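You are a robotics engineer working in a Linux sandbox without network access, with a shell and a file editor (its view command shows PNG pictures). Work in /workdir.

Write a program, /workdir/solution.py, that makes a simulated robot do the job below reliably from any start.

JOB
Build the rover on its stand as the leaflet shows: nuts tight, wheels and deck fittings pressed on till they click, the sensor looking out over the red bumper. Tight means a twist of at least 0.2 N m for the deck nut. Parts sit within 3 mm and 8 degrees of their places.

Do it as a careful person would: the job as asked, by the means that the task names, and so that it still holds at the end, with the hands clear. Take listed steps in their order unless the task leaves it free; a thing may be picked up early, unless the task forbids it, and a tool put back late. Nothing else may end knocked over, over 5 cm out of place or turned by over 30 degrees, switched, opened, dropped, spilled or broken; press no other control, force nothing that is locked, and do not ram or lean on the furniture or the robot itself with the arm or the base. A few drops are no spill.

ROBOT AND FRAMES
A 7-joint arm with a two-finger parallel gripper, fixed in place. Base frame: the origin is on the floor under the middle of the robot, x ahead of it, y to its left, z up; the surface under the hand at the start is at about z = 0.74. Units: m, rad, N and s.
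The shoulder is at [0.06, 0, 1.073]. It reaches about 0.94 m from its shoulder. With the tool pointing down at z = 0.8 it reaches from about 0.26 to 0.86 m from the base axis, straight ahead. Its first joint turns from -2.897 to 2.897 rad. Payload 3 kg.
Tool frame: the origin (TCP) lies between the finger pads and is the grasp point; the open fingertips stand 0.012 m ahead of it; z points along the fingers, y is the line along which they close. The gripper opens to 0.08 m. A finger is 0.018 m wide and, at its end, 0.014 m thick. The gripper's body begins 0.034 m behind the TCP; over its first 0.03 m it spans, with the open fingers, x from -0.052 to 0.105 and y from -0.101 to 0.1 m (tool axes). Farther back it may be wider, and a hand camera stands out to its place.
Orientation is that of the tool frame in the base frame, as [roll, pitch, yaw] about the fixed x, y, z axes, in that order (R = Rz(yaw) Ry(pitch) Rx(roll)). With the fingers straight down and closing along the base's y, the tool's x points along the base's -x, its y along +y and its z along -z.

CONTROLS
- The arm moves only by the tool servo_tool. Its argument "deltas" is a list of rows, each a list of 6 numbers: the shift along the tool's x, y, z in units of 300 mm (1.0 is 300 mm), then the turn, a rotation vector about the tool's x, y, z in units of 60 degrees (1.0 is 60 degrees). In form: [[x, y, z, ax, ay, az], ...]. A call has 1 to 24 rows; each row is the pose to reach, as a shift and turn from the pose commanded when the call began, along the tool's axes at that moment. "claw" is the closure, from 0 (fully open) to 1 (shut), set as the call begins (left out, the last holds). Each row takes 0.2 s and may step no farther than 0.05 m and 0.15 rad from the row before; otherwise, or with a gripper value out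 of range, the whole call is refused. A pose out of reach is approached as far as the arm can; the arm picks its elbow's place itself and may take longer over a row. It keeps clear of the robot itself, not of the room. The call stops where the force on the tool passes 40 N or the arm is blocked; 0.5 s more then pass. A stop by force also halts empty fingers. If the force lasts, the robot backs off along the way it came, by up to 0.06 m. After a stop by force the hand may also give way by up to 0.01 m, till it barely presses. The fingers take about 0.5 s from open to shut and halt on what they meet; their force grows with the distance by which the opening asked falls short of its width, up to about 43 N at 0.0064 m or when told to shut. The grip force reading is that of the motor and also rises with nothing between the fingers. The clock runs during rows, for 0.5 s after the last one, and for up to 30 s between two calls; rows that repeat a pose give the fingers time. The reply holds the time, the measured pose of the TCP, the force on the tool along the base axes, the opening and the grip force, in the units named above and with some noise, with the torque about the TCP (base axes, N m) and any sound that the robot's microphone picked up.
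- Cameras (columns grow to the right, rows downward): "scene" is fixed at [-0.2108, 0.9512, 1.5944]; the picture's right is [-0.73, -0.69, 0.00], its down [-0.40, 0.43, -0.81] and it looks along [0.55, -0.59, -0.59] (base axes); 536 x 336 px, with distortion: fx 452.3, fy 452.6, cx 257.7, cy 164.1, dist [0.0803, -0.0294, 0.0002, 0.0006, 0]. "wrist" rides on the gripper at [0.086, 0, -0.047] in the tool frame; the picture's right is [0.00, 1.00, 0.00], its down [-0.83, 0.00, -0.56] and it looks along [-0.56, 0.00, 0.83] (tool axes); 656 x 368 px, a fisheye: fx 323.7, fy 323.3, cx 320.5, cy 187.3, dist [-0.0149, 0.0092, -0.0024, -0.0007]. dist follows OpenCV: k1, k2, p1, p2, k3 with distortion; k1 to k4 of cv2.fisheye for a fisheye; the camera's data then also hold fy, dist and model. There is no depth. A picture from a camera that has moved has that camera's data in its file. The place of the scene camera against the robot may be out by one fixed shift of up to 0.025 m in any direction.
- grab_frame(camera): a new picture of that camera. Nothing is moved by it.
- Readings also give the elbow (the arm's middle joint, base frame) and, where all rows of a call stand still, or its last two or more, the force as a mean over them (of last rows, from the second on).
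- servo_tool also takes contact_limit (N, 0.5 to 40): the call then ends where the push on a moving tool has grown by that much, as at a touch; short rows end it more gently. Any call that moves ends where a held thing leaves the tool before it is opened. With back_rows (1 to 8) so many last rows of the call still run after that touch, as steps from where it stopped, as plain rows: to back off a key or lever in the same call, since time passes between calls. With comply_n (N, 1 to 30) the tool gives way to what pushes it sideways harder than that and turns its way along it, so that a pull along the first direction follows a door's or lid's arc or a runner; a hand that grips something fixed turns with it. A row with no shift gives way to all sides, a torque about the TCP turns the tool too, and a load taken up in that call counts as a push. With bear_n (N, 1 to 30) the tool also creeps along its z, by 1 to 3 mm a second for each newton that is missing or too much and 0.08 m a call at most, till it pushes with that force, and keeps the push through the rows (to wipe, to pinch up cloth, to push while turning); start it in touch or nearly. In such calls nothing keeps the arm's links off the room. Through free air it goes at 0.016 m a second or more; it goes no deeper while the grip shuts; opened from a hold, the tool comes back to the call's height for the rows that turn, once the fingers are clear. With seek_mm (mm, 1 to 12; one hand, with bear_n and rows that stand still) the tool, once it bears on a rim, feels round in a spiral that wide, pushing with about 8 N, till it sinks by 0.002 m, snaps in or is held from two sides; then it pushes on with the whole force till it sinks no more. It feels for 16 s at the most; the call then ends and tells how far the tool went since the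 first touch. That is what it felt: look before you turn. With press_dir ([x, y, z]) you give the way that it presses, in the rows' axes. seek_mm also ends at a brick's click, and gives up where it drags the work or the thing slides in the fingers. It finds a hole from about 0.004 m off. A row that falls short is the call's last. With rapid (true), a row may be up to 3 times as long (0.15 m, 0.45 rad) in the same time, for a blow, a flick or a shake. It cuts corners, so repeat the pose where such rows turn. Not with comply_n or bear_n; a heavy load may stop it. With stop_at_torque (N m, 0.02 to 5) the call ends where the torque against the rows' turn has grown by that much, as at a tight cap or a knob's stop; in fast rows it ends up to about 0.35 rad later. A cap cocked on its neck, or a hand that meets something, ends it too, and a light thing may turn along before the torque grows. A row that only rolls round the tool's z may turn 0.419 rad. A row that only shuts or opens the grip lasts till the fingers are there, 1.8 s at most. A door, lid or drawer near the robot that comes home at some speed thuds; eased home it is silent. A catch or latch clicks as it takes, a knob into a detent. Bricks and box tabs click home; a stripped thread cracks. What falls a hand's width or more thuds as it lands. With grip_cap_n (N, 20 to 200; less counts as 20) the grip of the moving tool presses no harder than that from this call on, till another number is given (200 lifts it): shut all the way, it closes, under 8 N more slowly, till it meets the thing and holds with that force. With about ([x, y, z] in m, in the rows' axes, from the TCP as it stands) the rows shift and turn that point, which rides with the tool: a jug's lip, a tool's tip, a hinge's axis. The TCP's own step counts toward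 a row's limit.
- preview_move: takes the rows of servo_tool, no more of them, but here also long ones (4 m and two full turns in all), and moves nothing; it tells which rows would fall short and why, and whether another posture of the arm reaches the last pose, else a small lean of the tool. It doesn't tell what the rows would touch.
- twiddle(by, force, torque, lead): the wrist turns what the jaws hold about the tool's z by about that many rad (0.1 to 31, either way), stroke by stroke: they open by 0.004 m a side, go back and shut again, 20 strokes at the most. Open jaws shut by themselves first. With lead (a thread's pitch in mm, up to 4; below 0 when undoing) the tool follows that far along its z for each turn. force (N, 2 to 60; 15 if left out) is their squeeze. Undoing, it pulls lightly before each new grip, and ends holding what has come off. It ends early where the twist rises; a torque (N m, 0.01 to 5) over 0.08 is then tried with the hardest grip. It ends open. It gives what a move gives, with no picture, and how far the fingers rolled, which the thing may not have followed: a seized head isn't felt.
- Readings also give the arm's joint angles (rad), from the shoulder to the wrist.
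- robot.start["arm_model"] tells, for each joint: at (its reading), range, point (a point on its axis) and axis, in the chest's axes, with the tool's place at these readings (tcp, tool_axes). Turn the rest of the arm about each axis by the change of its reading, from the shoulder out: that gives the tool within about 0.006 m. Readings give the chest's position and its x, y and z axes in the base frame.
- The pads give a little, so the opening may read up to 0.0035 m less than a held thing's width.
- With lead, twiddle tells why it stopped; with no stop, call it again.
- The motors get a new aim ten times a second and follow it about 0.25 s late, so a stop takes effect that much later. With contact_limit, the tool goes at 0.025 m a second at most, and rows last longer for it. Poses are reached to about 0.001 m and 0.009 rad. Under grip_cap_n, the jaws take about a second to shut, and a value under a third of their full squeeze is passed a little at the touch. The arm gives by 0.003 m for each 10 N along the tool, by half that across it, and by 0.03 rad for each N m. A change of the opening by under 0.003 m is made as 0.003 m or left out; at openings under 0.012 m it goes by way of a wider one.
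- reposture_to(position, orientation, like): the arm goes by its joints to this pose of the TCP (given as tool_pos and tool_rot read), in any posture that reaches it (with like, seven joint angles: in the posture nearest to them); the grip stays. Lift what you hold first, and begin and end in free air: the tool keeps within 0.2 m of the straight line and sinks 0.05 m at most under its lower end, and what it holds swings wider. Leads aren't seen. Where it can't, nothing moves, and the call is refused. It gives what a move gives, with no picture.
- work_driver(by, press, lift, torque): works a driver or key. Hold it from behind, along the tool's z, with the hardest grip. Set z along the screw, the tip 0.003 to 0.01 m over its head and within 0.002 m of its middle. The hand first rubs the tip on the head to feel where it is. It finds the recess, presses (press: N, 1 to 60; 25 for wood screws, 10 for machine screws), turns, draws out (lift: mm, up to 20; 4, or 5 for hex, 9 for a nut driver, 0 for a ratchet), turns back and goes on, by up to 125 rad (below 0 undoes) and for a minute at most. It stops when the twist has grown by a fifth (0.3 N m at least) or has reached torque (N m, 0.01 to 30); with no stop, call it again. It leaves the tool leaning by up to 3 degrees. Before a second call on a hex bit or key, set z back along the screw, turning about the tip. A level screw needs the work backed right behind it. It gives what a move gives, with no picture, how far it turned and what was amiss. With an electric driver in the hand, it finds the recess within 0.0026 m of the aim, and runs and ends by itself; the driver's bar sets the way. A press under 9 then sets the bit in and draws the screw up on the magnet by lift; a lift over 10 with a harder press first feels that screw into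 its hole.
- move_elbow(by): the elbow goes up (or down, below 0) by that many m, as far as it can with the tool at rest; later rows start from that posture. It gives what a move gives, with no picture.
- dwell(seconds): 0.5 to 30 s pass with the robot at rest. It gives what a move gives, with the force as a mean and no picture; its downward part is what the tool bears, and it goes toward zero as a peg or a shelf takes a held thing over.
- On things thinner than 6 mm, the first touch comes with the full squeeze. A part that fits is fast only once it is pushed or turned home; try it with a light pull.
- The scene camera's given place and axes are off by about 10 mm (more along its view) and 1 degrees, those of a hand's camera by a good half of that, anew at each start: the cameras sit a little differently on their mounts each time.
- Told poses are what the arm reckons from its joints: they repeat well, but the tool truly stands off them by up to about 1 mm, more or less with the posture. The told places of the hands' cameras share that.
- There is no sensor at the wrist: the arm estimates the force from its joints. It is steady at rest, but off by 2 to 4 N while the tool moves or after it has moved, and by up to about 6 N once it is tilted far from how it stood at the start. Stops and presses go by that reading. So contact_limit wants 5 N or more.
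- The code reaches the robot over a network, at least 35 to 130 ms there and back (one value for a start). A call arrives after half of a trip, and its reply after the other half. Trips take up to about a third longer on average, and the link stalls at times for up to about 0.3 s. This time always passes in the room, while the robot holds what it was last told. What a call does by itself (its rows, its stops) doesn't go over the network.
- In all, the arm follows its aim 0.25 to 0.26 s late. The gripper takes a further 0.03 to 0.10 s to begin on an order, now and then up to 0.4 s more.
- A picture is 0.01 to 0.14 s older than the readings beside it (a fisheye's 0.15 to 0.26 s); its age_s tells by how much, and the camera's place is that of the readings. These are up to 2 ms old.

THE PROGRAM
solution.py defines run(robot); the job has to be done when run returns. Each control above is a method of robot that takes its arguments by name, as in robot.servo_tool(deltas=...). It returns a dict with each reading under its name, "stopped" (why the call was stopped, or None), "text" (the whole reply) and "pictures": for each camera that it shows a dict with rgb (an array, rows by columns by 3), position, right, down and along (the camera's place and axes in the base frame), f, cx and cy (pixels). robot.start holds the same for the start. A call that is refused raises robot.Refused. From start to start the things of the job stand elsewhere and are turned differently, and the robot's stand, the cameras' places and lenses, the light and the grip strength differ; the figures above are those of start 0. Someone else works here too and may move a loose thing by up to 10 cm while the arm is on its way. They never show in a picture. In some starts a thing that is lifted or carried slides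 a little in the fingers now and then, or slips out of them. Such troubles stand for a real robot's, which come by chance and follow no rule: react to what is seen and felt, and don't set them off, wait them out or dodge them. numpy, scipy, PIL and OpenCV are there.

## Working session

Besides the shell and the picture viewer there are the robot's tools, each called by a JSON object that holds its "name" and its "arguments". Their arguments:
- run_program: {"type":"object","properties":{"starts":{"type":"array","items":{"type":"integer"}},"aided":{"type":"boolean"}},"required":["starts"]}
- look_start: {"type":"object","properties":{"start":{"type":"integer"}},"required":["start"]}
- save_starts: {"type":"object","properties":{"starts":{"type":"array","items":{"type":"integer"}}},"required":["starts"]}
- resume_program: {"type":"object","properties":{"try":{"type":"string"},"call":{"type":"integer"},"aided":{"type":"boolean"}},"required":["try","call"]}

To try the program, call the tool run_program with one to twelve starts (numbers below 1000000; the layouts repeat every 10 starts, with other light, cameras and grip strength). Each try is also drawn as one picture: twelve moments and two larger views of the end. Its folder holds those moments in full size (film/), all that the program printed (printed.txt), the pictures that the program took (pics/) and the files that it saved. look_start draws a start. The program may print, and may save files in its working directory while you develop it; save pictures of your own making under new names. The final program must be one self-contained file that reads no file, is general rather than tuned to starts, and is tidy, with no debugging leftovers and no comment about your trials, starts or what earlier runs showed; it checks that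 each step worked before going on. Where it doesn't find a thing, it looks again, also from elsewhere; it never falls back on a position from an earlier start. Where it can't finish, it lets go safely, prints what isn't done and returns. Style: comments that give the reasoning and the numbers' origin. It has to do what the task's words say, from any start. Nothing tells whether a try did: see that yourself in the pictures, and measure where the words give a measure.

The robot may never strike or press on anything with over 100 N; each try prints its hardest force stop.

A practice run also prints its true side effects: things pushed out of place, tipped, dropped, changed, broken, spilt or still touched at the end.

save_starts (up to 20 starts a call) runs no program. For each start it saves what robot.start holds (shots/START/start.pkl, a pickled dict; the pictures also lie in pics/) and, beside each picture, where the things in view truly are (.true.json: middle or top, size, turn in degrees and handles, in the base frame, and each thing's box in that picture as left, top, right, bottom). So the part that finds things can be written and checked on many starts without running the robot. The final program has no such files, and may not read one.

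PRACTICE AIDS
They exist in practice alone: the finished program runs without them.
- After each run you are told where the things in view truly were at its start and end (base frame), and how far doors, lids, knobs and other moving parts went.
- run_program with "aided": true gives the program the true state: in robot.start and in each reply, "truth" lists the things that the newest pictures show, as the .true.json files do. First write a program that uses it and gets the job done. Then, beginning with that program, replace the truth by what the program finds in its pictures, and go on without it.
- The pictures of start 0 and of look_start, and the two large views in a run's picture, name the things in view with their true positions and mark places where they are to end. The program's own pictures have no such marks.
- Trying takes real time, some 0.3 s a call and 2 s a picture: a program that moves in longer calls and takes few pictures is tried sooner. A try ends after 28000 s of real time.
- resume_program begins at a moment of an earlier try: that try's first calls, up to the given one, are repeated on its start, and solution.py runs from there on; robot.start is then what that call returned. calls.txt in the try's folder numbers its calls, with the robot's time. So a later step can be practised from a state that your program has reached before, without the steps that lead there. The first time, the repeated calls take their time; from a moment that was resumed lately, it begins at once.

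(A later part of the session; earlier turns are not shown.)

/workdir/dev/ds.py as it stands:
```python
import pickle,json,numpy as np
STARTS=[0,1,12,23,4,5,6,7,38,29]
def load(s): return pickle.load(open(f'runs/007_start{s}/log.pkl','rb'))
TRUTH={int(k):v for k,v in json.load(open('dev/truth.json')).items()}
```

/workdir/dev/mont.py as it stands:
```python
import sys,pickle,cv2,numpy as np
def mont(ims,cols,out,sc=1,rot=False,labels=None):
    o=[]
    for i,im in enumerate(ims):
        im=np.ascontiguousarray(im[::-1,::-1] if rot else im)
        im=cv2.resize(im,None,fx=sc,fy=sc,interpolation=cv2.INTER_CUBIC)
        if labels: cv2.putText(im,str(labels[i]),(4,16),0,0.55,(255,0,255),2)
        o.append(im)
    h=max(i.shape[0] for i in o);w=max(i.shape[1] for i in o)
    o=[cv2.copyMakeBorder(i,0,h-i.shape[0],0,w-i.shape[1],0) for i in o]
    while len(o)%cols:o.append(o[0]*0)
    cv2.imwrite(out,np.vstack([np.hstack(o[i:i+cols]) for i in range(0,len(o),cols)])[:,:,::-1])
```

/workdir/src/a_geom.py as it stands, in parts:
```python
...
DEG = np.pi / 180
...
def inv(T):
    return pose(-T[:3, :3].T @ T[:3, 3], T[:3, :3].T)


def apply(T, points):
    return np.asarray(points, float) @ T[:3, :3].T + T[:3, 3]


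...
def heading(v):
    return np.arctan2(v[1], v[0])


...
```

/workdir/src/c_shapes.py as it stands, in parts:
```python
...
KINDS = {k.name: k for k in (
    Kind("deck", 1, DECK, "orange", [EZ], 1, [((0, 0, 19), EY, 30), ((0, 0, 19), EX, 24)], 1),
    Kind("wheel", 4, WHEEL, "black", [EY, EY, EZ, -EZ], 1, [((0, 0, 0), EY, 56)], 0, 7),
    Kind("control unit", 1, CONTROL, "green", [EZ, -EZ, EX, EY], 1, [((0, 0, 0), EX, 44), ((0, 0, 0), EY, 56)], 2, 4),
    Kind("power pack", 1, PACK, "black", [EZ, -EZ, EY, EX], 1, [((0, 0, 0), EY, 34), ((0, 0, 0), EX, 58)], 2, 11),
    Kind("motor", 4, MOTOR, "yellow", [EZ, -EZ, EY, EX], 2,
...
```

View /workdir/v/a.png

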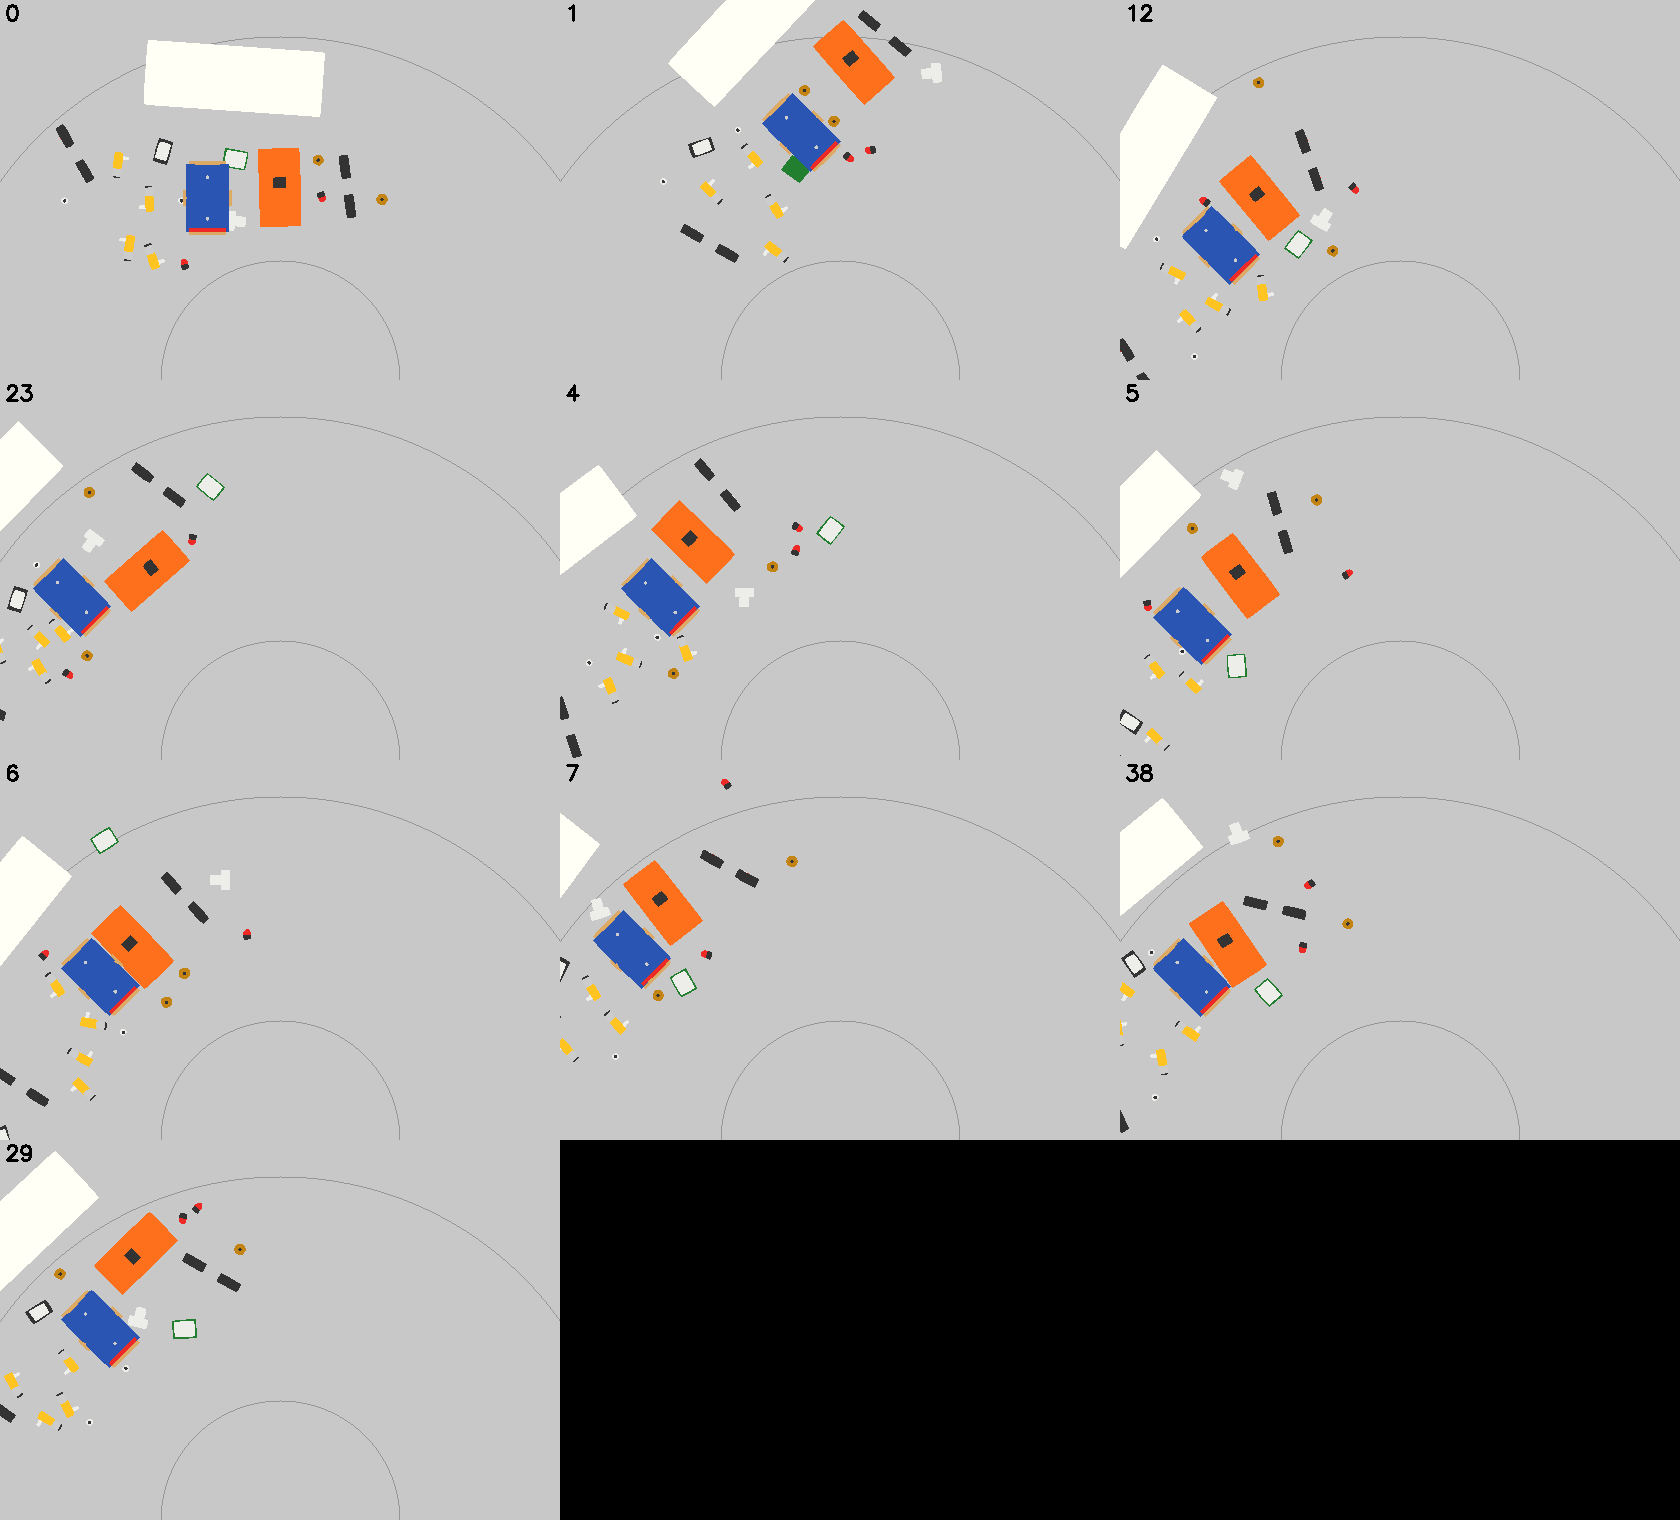

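```bash
cd /workdir; export OMP_NUM_THREADS=1; cat > /tmp/a.py <<'E'
exec(open('dev/lib.py').read())
W=pickle.load(open('dev/worlds.pkl','rb'))
for k in KINDS:
    print(k)
    for s in W:
        C,lf,ps=W[s];o=[]
        for n,T in ps:
            if n==k:
                L=inv(C)@T;m=apply(L,KINDS[n].shape.middle)
                ax=0 if abs(L[2,2])>0.9 else 2
                o.append(f"({m[0]*1000:4.0f},{m[1]*1000:4.0f}) {heading(L[:,ax])/DEG:4.0f}{'+' if L[2,2]>0.9 else '-' if L[2,2]<-0.9 else ' '} r{np.hypot(*T[:2,3]):.2f}")
        print('  ',s%10,' '.join(o))
E
python3 /tmp/a.py; python3 - <<'E'
import pickle
s=pickle.load(open('/workdir/shots/0/start.pkl','rb'))
print(s['text']); print(s['arm_model']); print(s['pictures']['wrist'].keys())
E
tail -30 runs/014_start0/calls.txt | cut -c1-250
```

```text
deck
   0 ( -26, 181)    2+ r0.49
   1 ( -32, 217)   -4+ r0.80
   2 ( -15, 153)   -6+ r0.59
   3 (  86, 180)  -94+ r0.58
   4 ( -41, 156)    1+ r0.67
   5 (  -4, 173)   -8+ r0.62
   6 (   4, 110)   -1+ r0.62
   7 ( -29, 137)   -7+ r0.75
   8 (   6, 122)  -11+ r0.66
   9 ( -71, 196)   89+ r0.76
wheel
   0 ( -78, 343)   98  r0.56 (  21, 356)   98  r0.47 (-155,-357)  -60  r0.81 ( -68,-308)  -60  r0.72
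   1 (  82,-345)  -75  r0.42 ( -14,-372)  -75  r0.52 (  23, 326)   95  r0.85 ( -77, 318)   95  r0.90
   2 (  15,-353) -103  r0.69 ( 112,-376) -103  r0.63 ( -39, 329)   64  r0.64 (  51, 285)   64  r0.54
   3 ( -95, 346)   97  r0.80 (   4, 358)   97  r0.71 ( -25,-383)  -66  r0.82 (  66,-342)  -66  r0.72
   4 (-147, 304)   85  r0.80 ( -48, 296)   85  r0.70 ( 109,-415) -117  r0.67 (  20,-370) -117  r0.71
   5 (  16, 313)   61  r0.62 (  76,-377)  -72  r0.73 ( -72, 361)   61  r0.71 ( -19,-408)  -72  r0.82
   6 (  60, 287)   88  r0.60 ( -40, 292)   87  r0.70 ( 101,-324)  -77  r0.62 (   3,-346)  -78  r0.71
   7 ( -21,-331)  -85  r0.81 (  77, 329)  107  r0.69 ( -19, 300)  107  r0.77 (-121,-340)  -84  r0.90
   8 ( 126,-381) -109  r0.70 (  31,-349) -109  r0.76 (  67, 296)  122  r0.63 ( -19, 244)  122  r0.69
   9 ( 146, 309)  105  r0.61 (-120,-342)  -77  r0.84 ( -23,-320)  -77  r0.74 (  50, 283)  105  r0.68
control unit
   0 ( -97,  69)  -10+ r0.56
   1 (  55, -74)  -83+ r0.54
   2 ( 135, 140) -171+ r0.42
   3 (  49, 440)  -85+ r0.70
   4 ( 182, 420) -173+ r0.58
   5 ( 149,   7) -131+ r0.47
   6 (-234, 249)  168+ r0.87
   7 ( 149,  31) -104+ r0.55
   8 ( 162, 109)  -94+ r0.49
   9 ( 149, 148)  138+ r0.53
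power pack
   0 (-117,-112)  -16+ r0.64
   1 (-150,-202) -116+ r0.68
   2 ( -79,-371) -173+ r0.78
   3 ( -92,-100)  -62+ r0.77
   4 (-134,-317) -180+ r0.82
   5 (  59,-281) -169+ r0.68
   6 ( 112,-460)  150+ r0.70
   7 ( -96,-168)  -73+ r0.82
   8 (-127, -78)  169+ r0.80
   9 (-138, -78) -102+ r0.80
motor
   0 ( 144,-132) -161- r0.45 ( 125,-205)   -8- r0.50 ( -81,-217)   -7+ r0.67 (   2,-154) -176+ r0.56
   1 ( -48,-136)  175+ r0.60 (  84,-171)  166- r0.46 ( -51,-258)   -0+ r0.57 ( 168,-263)    5- r0.36
   2 ( -36,-139) -158+ r0.63 ( 153,   4)  143- r0.42 ( 101,-105)   15+ r0.49 (  80,-195)   -4- r0.54
   3 (   9,-135) -180+ r0.68 ( -34,-219)  -19+ r0.76 (  75,-192)  -14- r0.64 (  37, -72)  176- r0.64
   4 ( -50,-109) -160+ r0.67 ( 135, -40)  155- r0.48 (  53,-159)   25+ r0.58 (  74,-258)  -24- r0.60
   5 (   2,-147)  172+ r0.66 (  96, -97) -179- r0.56 (-101,-225)  -25+ r0.80 ( 140,-269)    1- r0.61
   6 ( 103,-170) -164- r0.54 ( -70,-101)  169+ r0.68 ( 170,-235)   -1- r0.51 (  67, -88)   34+ r0.55
   7 (  -6,-148)  166+ r0.73 (  99,-151)  175- r0.63 (  65,-300)   -4- r0.72 ( -40,-253)   12+ r0.80
   8 (  93,-209)  -35- r0.63 (-104,-148) -171+ r0.79 ( -27,-223)  -34+ r0.75 (  85, -95) -170- r0.60
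   9 (  75,-189)  161- r0.61 (  -1,-121)  174+ r0.66 (  76,-260)   13- r0.63 ( -51,-245)  -16+ r0.75
nut
   0 (   4, 436) -178+ r0.52 ( -95, 276) -180+ r0.56
   1 (  38,  78)  139+ r0.65 ( -69,  79)  144+ r0.73
   2 ( 208, 189)  140+ r0.36 (-221, 354)  137+ r0.82
   3 ( 130, -76)  139+ r0.55 (-155, 217)  139+ r0.82
   4 ( 157,-112)  142+ r0.47 ( 144, 253)  136+ r0.51
   5 (  -3, 442)  137+ r0.68 (-173, 172)  141+ r0.78
   6 ( 142, 155)  136+ r0.48 ( 162,  73)  138+ r0.45
   7 ( 127, -36)  138+ r0.58 ( 127, 438)  136+ r0.71
   8 ( -87, 392)  131+ r0.81 ( 181, 370)  137+ r0.56
   9 ( 106, 387)  137+ r0.68 (-168,  26)  137+ r0.83
beacon
   0 (  -2, 285)   19  r0.48 ( 165, -58) -165  r0.36
   1 ( 128,  39)    5  r0.56 ( 153,  91) -127  r0.58
   2 ( 135, 336)   -4  r0.50 (-107,  49) -168  r0.65
   3 ( 130,-143)   11  r0.58 ( 111, 314)  -53  r0.60
   4 ( 119, 367)   20  r0.60 ( 156, 324)  117  r0.53
   5 (-115, -44)  -36  r0.75 ( 182, 366)   75  r0.48
   6 (-138, -59)   91  r0.75 ( 184, 335)  137  r0.51
   7 ( 140, 122) -155  r0.56 (-128, 459)  171  r0.92
   8 (  44, 371) -103  r0.68 ( 145, 248)  -55  r0.55
   9 ( -43, 387)   96  r0.80 ( -49, 340)  -54  r0.80
sensor
   0 (  58,  70)  -96  r0.40
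   1 ( 125, 335)   51  r0.79
   2 ( 134, 228)  -77  r0.46
   3 ( -63, 132)   99  r0.72
   4 ( 148, 149)  134  r0.45
   5 (-194, 330)   23  r0.84
   6 (  40, 384)   44  r0.67
   7 (-131,  13)  -29  r0.86
   8 (-175, 336)  -25  r0.89
   9 (  49,  89)  -60  r0.63
spacer
   0 (   7,-357) -172+ r0.70 (   7, -65) -176+ r0.51
   1 (-158,-330)  151+ r0.66 (-116,-108)  136+ r0.67
   2 (-125,-102)  127+ r0.70 ( 150,-243)  147+ r0.52
   3 (-202,-116)  131+ r0.88 (-120,  -5)  149+ r0.78
   4 (  65, -76)  132+ r0.55 ( -11,-241)  140+ r0.67
   5 ( -62,-317)  146+ r0.80 (  27, -64)  133+ r0.61
   6 ( 138, -57)  135+ r0.47 (-157,-411)  131+ r0.88
   7 ( 160,-219)  142+ r0.60 (  81,-434)  138+ r0.78
   8 ( 147,-277)  138+ r0.62 (-116, -28)  139+ r0.78
   9 ( 146,-184)  129+ r0.54 ( 115, -25)  138+ r0.54
clock: 0.0
tool_pos: [0.4754, 0.0336, 1.0972]
tool_rot: [-3.141, 0.0, 3.141]
force: [0.0, 0.0, 0.0]
wrist_torque: [0.0, 0.0, 0.0]
grip_width: 0.08
grasp_force: 0.1
joint angles: [0.065, -0.419, 0.014, 2.435, 0.007, 1.126, 0.075]
elbow: [0.0072, -0.0021, 1.395]
chest position: [0.0001, 0.0001, 1.0731]
chest axes: [[1.0, 0.0, 0.0], [0.0, 1.0, 0.0], [0.0, 0.0, 1.0]]
{'at': [0.06458, -0.41905, 0.01466, 2.43491, 0.00681, 1.12574, 0.07418], 'range': [[-2.86234, 2.86234], [-1.72788, 1.72788], [-2.86234, 2.86234], [0.10472, 3.03687], [-2.86234, 2.86234], [-0.57596, 3.12414], [-3.64774, 2.07694]], 'point': [[0.06, 0.0, 0.0], [0.06, 0.0, 0.0], [-0.0683, -0.0083, 0.2887], [0.0068, -0.0022, 0.3222], [0.3878, 0.027, 0.2313], [0.3878, 0.027, 0.2313], [0.4756, 0.0336, 0.1243]], 'axis': [[0.0, 0.0, 1.0], [-0.0646, 0.9979, 0.0], [-0.406, -0.0263, 0.9135], [-0.0779, 0.9969, -0.0059], [0.9, 0.0677, -0.4306], [-0.075, 0.9972, 0.0002], [-0.0001, 0.0002, -1.0]], 'slides': [False, False, False, False, False, False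, False], 'tcp': [0.4755, 0.0336, 0.0243], 'tool_axes': [[-1.0, -0.0008, 0.0001], [-0.0008, 1.0, 0.0002], [-0.0001, 0.0002, -1.0]]}
dict_keys(['position', 'right', 'down', 'along', 'f', 'cx', 'cy', 'fy', 'dist', 'model', 'age_s', 'rgb'])
520 1015.5 s servo_tool
521 1016.5 s servo_tool
522 1018.0 s servo_tool
523 1022.8 s servo_tool
524 1027.5 s servo_tool
525 1029.7 s servo_tool
526 1030.4 s grab_frame
527 1031.6 s servo_tool
528 1033.2 s servo_tool
529 1034.0 s servo_tool
530 1034.9 s servo_tool
531 1036.3 s servo_tool
532 1037.0 s servo_tool
533 1043.2 s servo_tool
534 1044.4 s servo_tool
535 1045.1 s grab_frame
536 1048.5 s servo_tool
537 1049.4 s servo_tool
538 1051.0 s servo_tool
539 1053.9 s servo_tool
540 1054.6 s servo_tool
541 1055.4 s grab_frame
542 1056.5 s servo_tool
543 1058.0 s servo_tool
544 1061.8 s servo_tool
545 1062.5 s servo_tool
546 1063.5 s servo_tool
547 1064.8 s servo_tool
548 1065.5 s grab_frame
549 1066.5 s servo_tool
```

```bash
cd /workdir; cut -c1-330 runs/014_start0/log.txt | tail -75; grep -rh "preview" runs/*/printed.txt runs/*/log.txt 2>/dev/null | head; ls runs/002_start1 runs/003_start0; head -c 2500 runs/003_start0/printed.txt
```

```text
[452 t901 c10] press 18 -2.6301 [ 0.   -0.99 -0.48] [-0.06  0.35 -0.67]
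[453 t902 c10] == CHECKPOINT 453 in
[456 t904 c10] seated 0.5896 [ 1.4  -0.97 -2.49] [0.94 1.26 4.23] truth rover wheel off [-1.1 -1.1  0.1] yaw 4.0 tilt 91
[457 t906 c10] == CHECKPOINT 457 wheel
[459 t910 c11] confirm wheel [0.56, 0.41] [-3.02 -0.17 -0.01] [-0.01 -0.7  -0.  ] truth rover wheel off [-0.8  1.3  0.2] yaw 30.0 tilt 90
[461 t916 c11] gripped wheel 0.0548 0.056 [ 0.3  -0.7  -0.81] [ 0.09 -0.22 -0.13] [-1.3 -3.2  2.7]
[464 t921 c11] == CHECKPOINT 464 hover wheel
[465 t921 c12] in hand 0.5922 [-1.43  0.09  0.61] [ 0.    0.08 -0.08] truth rover wheel off [ 0.   2.3 -0.5] yaw -3.0 tilt 90 0.0548
[465 t921 c12] rover 0.9493 47.9999 [ 0.17 -0.95 -0.  ] [-0.  -0.   0.9] truth rover deck off [-0.3  0.8  0.1] yaw -91.0 tilt 0
[467 t925 c12]     servo_tool deltas=8 contact_limit=10 F [-0.2, 1.5, -0.2] M [-0.09, -0.28, 0.07] w 0.0548 ['heard: snap', 'stopped in row 8: TOUCH']
[467 t925 c12] touch -1.6514 [-0.   -0.07 -0.51] [ 0.16 -0.52  0.23]
[468 t926 c12] == CHECKPOINT 468 in
[471 t928 c12] seated 0.4202 [-0.05 -1.12 -0.58] [0.85 0.4  0.02] truth rover wheel off [-0.5  2.   0.3] yaw 3.0 tilt 91
[472 t930 c12] == CHECKPOINT 472 wheel
[475 t938 c15] confirm control unit [0.43] [-0.23 -0.13  0.33] [ 0.   -0.02 -0.09] truth control unit off [-0.4  0.7  1. ] yaw 80.0 tilt 0
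[477 t944 c15] gripped control unit 0.0557 0.056 [0.19 0.12 0.45] [ 0.01  0.09 -0.24] [ 0.3 -0.2  1.8]
[480 t948 c16] in hand 0.6305 [ 0.6   0.93 -1.07] [-0.04 -2.66  0.08] truth control unit off [0.5 1.  1.3] yaw 80.0 tilt 0 0.0557
[482 t951 c16]     servo_tool deltas=4 contact_limit=7 F [-4.2, -0.2, 2.5] M [-0.11, -0.52, 0.01] w 0.0557 ['stopped in row 4: TOUCH']
[482 t951 c16] put [-0.63 -0.25  0.34] [-0.01  0.1   0.04]
[486 t955 c16] == CHECKPOINT 486 control unit
[488 t958 c16] confirm control unit [0.44] [ 0.38 -1.33 -0.2 ] [ 0.   -0.04 -0.04] truth control unit off [-0.1  0.9  0.3] yaw 80.0 tilt 0
[490 t963 c17] gripped control unit 0.0554 0.056 [ 0.24 -0.51  0.31] [-0.08 -0.04  0.19] [ 0.7 -2.4  2.1]
[493 t968 c17] == CHECKPOINT 493 hover control unit
[494 t968 c17] in hand 0.2951 [ 0.25  0.93 -0.39] [-0.12 -0.1   0.15] truth control unit off [-0.7  1.5  0.9] yaw 89.0 tilt 0 0.0554
[494 t968 c17] rover 0.8403 100.6196 [-0.65  0.88  0.  ] [ 0.    0.   -0.29] truth rover deck off [0.3 0.9 0.1] yaw -92.0 tilt 0
[496 t971 c17]     servo_tool deltas=9 contact_limit=10 F [-1.5, -2.8, 3.8] M [-0.06, -0.23, -0.03] w 0.0554 ['stopped in row 4: TOUCH']
[496 t971 c17] touch 15.0981 [-0.3  -0.11  0.  ] [-0.03  0.02  0.13]
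[497 t974 c17]     servo_tool deltas=2 bear_n=25 seek_mm=3 press_dir=[ 0. -0.  1.] F [-3.3, -1.0, 2.5] M [0.03, -0.48, 0.04] w 0.0554 ['the tool went since the first touch: [-0.0003, 0.0001, -0.014]', 'heard: snap', 'stopped in row 2: it sank and bears again, or is held from two sides; the commanded pose is now the measured one'
[497 t974 c17] seek 0.8987 [ 0.23  0.16 -0.  ] [0.27 0.14 0.13]
[498 t975 c17] == CHECKPOINT 498 in
[501 t978 c17] seated 0.0 [ 0.08 -0.73  0.93] [ 0.25  0.36 -0.29] truth control unit off [-0.7  0.6  0.1] yaw 88.0 tilt 0
[502 t980 c17] == CHECKPOINT 502 control unit
[504 t984 c20] confirm beacon [0.71] [-1.28 -0.03  0.26] [-0.01  2.61  0.  ] truth beacon light off [0.5 1.6 0.3] yaw -161.0 tilt 90
[506 t989 c20] gripped beacon 0.0148 0.016 [-0.01  0.68 -0.13] [ 0.21 -0.01  0.01] [ 0.1 -1.5  1.5]
[510 t994 c20] in hand 0.8386 [-0.22 -0.14 -0.22] [0.   1.58 0.05] truth beacon light off [-0.1  2.   0.6] yaw -11.0 tilt 90 0.0148
[512 t998 c20]     servo_tool deltas=4 contact_limit=7 F [0.6, -0.3, 0.6] M [0.05, -0.09, 0.14] w 0.0148 ['stopped in row 4: TOUCH']
[512 t998 c20] put [-0.02 -0.46 -0.15] [-0.13  0.02 -0.09]
[516 t1002 c20] == CHECKPOINT 516 beacon
[519 t1011 c23] confirm beacon [0.69] [ 2.47 -0.04 -0.69] [-0.01  0.04 -0.  ] truth beacon light off [0.8 1.5 0.3] yaw -13.0 tilt 90
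[521 t1016 c23] gripped beacon 0.0151 0.016 [-0.29 -0.1   0.53] [ 0.21  0.18 -0.17] [0.8 0.2 1.6]
[526 t1030 c23] in hand 0.7118 [-4.09 -0.01  0.58] [-0.06 -0.41  0.04] truth beacon light off [-4.   1.7 -0.1] yaw -27.0 tilt 1 0.0151
[528 t1033 c23]     servo_tool deltas=4 contact_limit=7 F [-2.7, -1.8, 3.4] M [0.09, -0.44, -0.12] w 0.0151 ['stopped in row 4: TOUCH']
[528 t1033 c23] put [ 0.72  0.33 -1.39] [-0.19 -0.26  0.29]
[532 t1037 c23] == CHECKPOINT 532 beacon
[535 t1044 c25] confirm beacon [0.71] [ 1.99 -0.34 -0.01] [ 0.01  0.01 -2.82] truth beacon light off [-0.6  0.5  0.4] yaw -27.0 tilt 0
[537 t1049 c25] gripped beacon 0.0148 0.016 [ 0.32 -0.16 -0.21] [ 0.09  0.25 -0.25] [-1.3 -2.9  0.7]
[540 t1055 c25] == CHECKPOINT 540 hover beacon
[541 t1055 c25] in hand 0.8215 [-0.75  0.03 -0.2 ] [-0.01 -3.11 -0.  ] truth beacon light off [-0.3  0.9  0.7] yaw 4.0 tilt 0 0.0148
[541 t1055 c25] rover 0.7484 136.7683 [ 0.15 -0.35  0.  ] [ 0.    0.   -0.17] truth rover deck off [-0.8  0.3  0.1] yaw -92.0 tilt 0
[543 t1058 c25]     servo_tool deltas=7 contact_limit=10 F [-1.7, -1.5, 2.5] M [-0.03, -0.21, 0.08] w 0.0148 ['stopped in row 5: TOUCH']
[543 t1058 c25] touch 6.8056 [ 0.43 -0.09  0.  ] [0.18 0.13 0.07]
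[544 t1062 c25]     servo_tool deltas=2 bear_n=25 seek_mm=3 press_dir=[-0.007  0.003  1.   ] F [-1.0, -2.6, 4.0] M [0.15, -0.08, 0.04] w 0.0148 ['the tool went since the first touch: [0.0, -0.0001, -0.0061]', 'heard: snap', 'stopped in row 2: it sank and bears again, or is held from two sides; the commanded pose is now the measu
[544 t1062 c25] seek 0.3057 [ 0.44 -0.08  0.  ] [ 0.35 -0.16  0.18]
[545 t1062 c25] == CHECKPOINT 545 in
[548 t1065 c26] seated 0.5817 [-0.93  0.94 -0.07] [0.94 1.94 0.  ] truth beacon light off [-0.8  0.7 -0.1] yaw 4.0 tilt 0
[549 t1066 c26] == CHECKPOINT 549 beacon
[549 t1066 c27] Traceback (most recent call last):
  File "solution.py", line 1745, in run
    exec(SCRIPT, {**globals(), "job": job, "arm": job.arm, "scene": job.scene})
    ~~~~^^^^^^^^^^^^^^^^^^^^^^^^^^^^^^^^^^^^^^^^^^^^^^^^^^^^^^^^^^^^^^^^^^^^^^^
  File "<string>", line 1, in <module>
  File "solution.py", line 1637, in run
    self.advance(step)
    ~~~~~~~~~~~~^^^^^^
  File "solution.py", line 1627, in advance
    self.take(part, plan[0])
    ~~~~~~~~~^^^^^^^^^^^^^^^
  File "solution.py", line 1509, in take
    arm.travel(part.T @ grasp.hold @ shift(z=-HOVER), scene.room(), grasp.opening, exact=False)
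    ~~~~~~~~~~^^^^^^^^^^^^^^^^^^^^^^^^^^^^^^^^^^^^^^^^^^^^^^^^^^^^^^^^^^^^^^^^^^^^^^^^^^^^^^^^^
  File "solution.py", line 1079, in travel
    raise Trouble("there is no clear way")
<run_path>.Trouble: there is no clear way

[549 t1066 c27] end; pictures 28
runs/002_start1:
pics

runs/003_start0:
calls.txt
film
film.png
log.pkl
pics
printed.txt
solution.py
106.39757680892944 clock: 59.0
tool_pos: [0.4676, -0.0561, 0.8561]
tool_rot: [-2.761, 0.04, -3.122]
force: [2.4, -4.9, 0.6]
wrist_torque: [0.39, -0.02, 0.17]
grip_width: 0.08
grasp_force: 0.1
joint angles: [-1.632, -0.586, 1.805, 2.704, 0.538, 0.372, -0.314]
elbow: [0.1521, 0.185, 1.326]
joints allow a turn about the tool's z of: [2.793, -4.189]
chest position: [0.0001, 0.0001, 1.0731]
chest axes: [[1.0, 0.0001, 0.0], [-0.0001, 1.0, 0.0], [0.0, 0.0, 1.0]]
```

```bash
cd /workdir; grep -h -E "twiddle|curve|stop_at_torque" runs/01[1-4]_start0/log.txt | cut -c1-520 | tail -62
```

```text
[325 t588 c4]     twiddle by=31 force=15 torque=0.3 lead=1 F [-0.2, -3.5, 1.9] M [0.27, -0.19, 0.1] w 0.0389 ['fingers rolled: 18.85', 'strokes: 7']
[325 t588 c4] twiddle 3.3246
[326 t651 c4]     twiddle by=31 force=15 torque=0.3 lead=1 F [-0.3, -2.2, 1.3] M [0.13, -0.18, -0.05] w 0.0389 ['fingers rolled: 15.708', 'strokes: 6']
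[326 t651 c4] twiddle 0.6247
[327 t709 c5]     twiddle by=31 force=15 torque=0.3 lead=1 F [-0.5, -2.4, 1.9] M [0.19, -0.24, 0.21] w 0.0386 ['fingers rolled: 7.61', 'strokes: 6', 'stopped: the twist at the wrist rose to the torque asked for']
[327 t709 c5] twiddle 0.8247
[328 t782 c5]     twiddle by=31 force=15 torque=0.3 lead=1 F [-0.9, -1.4, 0.6] M [0.16, -0.19, 0.12] w 0.0389 ['fingers rolled: 15.359', 'strokes: 7']
[328 t782 c5] twiddle 2.1262
[356 t897 c7]     twiddle by=31 force=15 torque=0.3 lead=1 F [-1.4, -1.8, 1.2] M [0.09, -0.37, 0.25] w 0.0394 ['fingers rolled: 19.024', 'strokes: 7']
[356 t897 c7] twiddle 4.6057
[357 t962 c7]     twiddle by=31 force=15 torque=0.3 lead=1 F [0.0, -1.5, 2.1] M [-0.02, -0.31, 0.21] w 0.0403 ['fingers rolled: 15.708', 'strokes: 6']
[357 t962 c7] twiddle 2.7063
[358 t990 c7]     twiddle by=31 force=15 torque=0.3 lead=1 F [-1.1, -0.7, 1.1] M [0.09, -0.28, 0.08] w 0.0397 ['fingers rolled: 2.653', 'strokes: 3', 'stopped: the twist at the wrist rose to the torque asked for']
[358 t990 c7] twiddle 2.6061
[359 t1057 c7]     twiddle by=31 force=15 torque=0.3 lead=1 F [0.1, -1.4, 0.6] M [0.19, -0.21, 0.03] w 0.0389 ['fingers rolled: 13.09', 'strokes: 5']
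[359 t1057 c7] twiddle 2.8101
[318 t513 c2]     servo_tool deltas=6 stop_at_torque=0.25 F [-1.0, -1.7, 1.5] M [0.08, -0.28, 0.07] w 0.0249 []
[322 t520 c2]     servo_tool deltas=11 stop_at_torque=0.25 F [0.7, -2.0, 1.2] M [0.22, -0.07, 0.08] w 0.0246 ['stopped in row 5: the torque grew by the amount asked; the commanded pose is now the measured one']
[327 t528 c2]     servo_tool deltas=20 stop_at_torque=0.3 F [-1.9, -1.2, 1.6] M [0.09, -0.29, 0.0] w 0.0244 []
[333 t538 c2]     servo_tool deltas=20 stop_at_torque=0.3 F [-0.1, -1.0, 1.2] M [-0.06, -0.18, 0.18] w 0.0249 []
[339 t547 c2]     servo_tool deltas=20 stop_at_torque=0.45 F [1.3, -1.6, 1.4] M [-0.1, -0.15, 0.13] w 0.0249 []
[345 t556 c2]     servo_tool deltas=20 stop_at_torque=0.6 F [-0.4, -2.1, 0.4] M [0.12, -0.15, 0.14] w 0.0244 []
[366 t587 c4]     servo_tool deltas=6 stop_at_torque=0.25 F [-1.1, -2.5, 3.0] M [0.26, -0.11, 0.13] w 0.0252 ['stopped in row 3: the torque grew by the amount asked; the commanded pose is now the measured one']
[371 t595 c4]     servo_tool deltas=20 stop_at_torque=0.3 F [-0.6, -2.9, 1.2] M [0.25, -0.33, 0.18] w 0.0249 []
[377 t604 c4]     servo_tool deltas=20 stop_at_torque=0.3 F [5.2, -3.4, 2.2] M [0.18, -0.16, 0.14] w 0.0244 []
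[383 t614 c5]     servo_tool deltas=20 stop_at_torque=0.45 F [4.4, -1.7, 2.7] M [-0.03, -0.12, 0.02] w 0.0244 []
[389 t624 c5]     servo_tool deltas=20 stop_at_torque=0.6 F [0.8, -2.8, 0.7] M [0.18, -0.19, 0.11] w 0.0249 []
[395 t632 c5]     servo_tool deltas=20 stop_at_torque=0.8 F [1.8, -5.7, 5.7] M [0.05, -0.22, 0.1] w 0.0249 []
[401 t642 c5]     servo_tool deltas=20 stop_at_torque=1.0 F [3.2, 1.7, 2.3] M [-0.09, -0.15, 0.1] w 0.0244 []
[407 t651 c5]     servo_tool deltas=20 stop_at_torque=1.3 F [0.1, -2.3, 1.4] M [0.14, -0.07, 0.04] w 0.0249 []
[355 t586 c4]     servo_tool deltas=20 stop_at_torque=0.4 F [-0.2, -1.0, 2.8] M [-0.05, -0.16, 0.19] w 0.0244 []
[364 t599 c4]     servo_tool deltas=20 stop_at_torque=0.4 F [1.1, -1.8, 1.9] M [0.2, -0.2, 0.25] w 0.0249 ['stopped in row 3: the torque grew by the amount asked; the commanded pose is now the measured one']
[384 t691 c3]     twiddle by=31 force=20 torque=0.45 lead=1 F [0.5, -1.6, 1.6] M [0.19, -0.13, -0.06] w 0.0394 ['fingers rolled: 18.151', 'strokes: 7']
[384 t691 c3] twiddle [0.4026 0.1815 0.8379] [0.396, 0.061, 0.087, 2.756, -0.014, 0.339, 1.672]
[385 t753 c3]     twiddle by=31 force=20 torque=0.45 lead=1 F [-0.7, -2.2, 1.2] M [0.0, -0.19, -0.01] w 0.0391 ['fingers rolled: 15.708', 'strokes: 6']
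[385 t753 c3] twiddle [0.4026 0.1812 0.8352] [0.374, 0.07, 0.108, 2.758, -0.023, 0.323, 1.688]
[386 t802 c3]     twiddle by=31 force=20 torque=0.45 lead=1 F [-0.1, -1.4, 0.2] M [0.0, -0.16, 0.06] w 0.0394 ['fingers rolled: 8.36', 'strokes: 5', 'stopped: the twist at the wrist rose to the torque asked for']
[386 t802 c3] twiddle [0.4022 0.1808 0.8354] [0.286, 0.068, 0.19, 2.766, -0.038, 0.307, 0.628]
[390 t806 c3] curve 0.012 0.141 [0.2, 0.0, 0.19] [0.0, -2.1, 1.5] 0.0244
[391 t807 c3] curve 0.012 0.15 [0.05, -0.28, 0.23] [-0.7, -1.5, 0.1] 0.0244
[392 t808 c3] curve 0.012 0.161 [0.09, -0.26, 0.4] [0.9, -2.7, 0.0] 0.0244
[393 t810 c3] curve 0.012 0.169 [0.05, -0.16, 0.47] [-0.3, -2.2, 0.8] 0.0244
[394 t811 c3] curve 0.012 0.18 [0.1, -0.05, 0.43] [0.6, -1.2, 0.1] 0.0244
[395 t812 c3] curve 0.012 0.19 [0.05, -0.24, 0.54] [-0.2, -1.9, 0.1] 0.0244
[396 t813 c3] curve 0.03 0.225 [-0.02, -0.01, 0.45] [1.7, 0.0, 1.7] 0.0244
[397 t814 c3] curve 0.03 0.253 [0.09, -0.17, 0.53] [1.0, -2.6, 1.9] 0.0244
[398 t815 c3] curve 0.03 0.284 [0.04, -0.13, 0.43] [0.3, -0.8, 1.1] 0.0244
[399 t816 c3] curve 0.03 0.321 [0.06, -0.22, 0.44] [1.2, -1.1, 0.9] 0.0246
[400 t818 c3] curve 0.1 0.431 [0.2, -0.15, 0.32] [0.0, -1.4, 0.5] 0.0249
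[401 t819 c3] curve 0.1 0.511 [-0.01, -0.12, 0.28] [-0.1, -1.5, 1.1] 0.0249
[402 t820 c3] curve 0.1 0.613 [0.16, -0.19, 0.21] [-0.3, -2.1, 1.0] 0.0249
```

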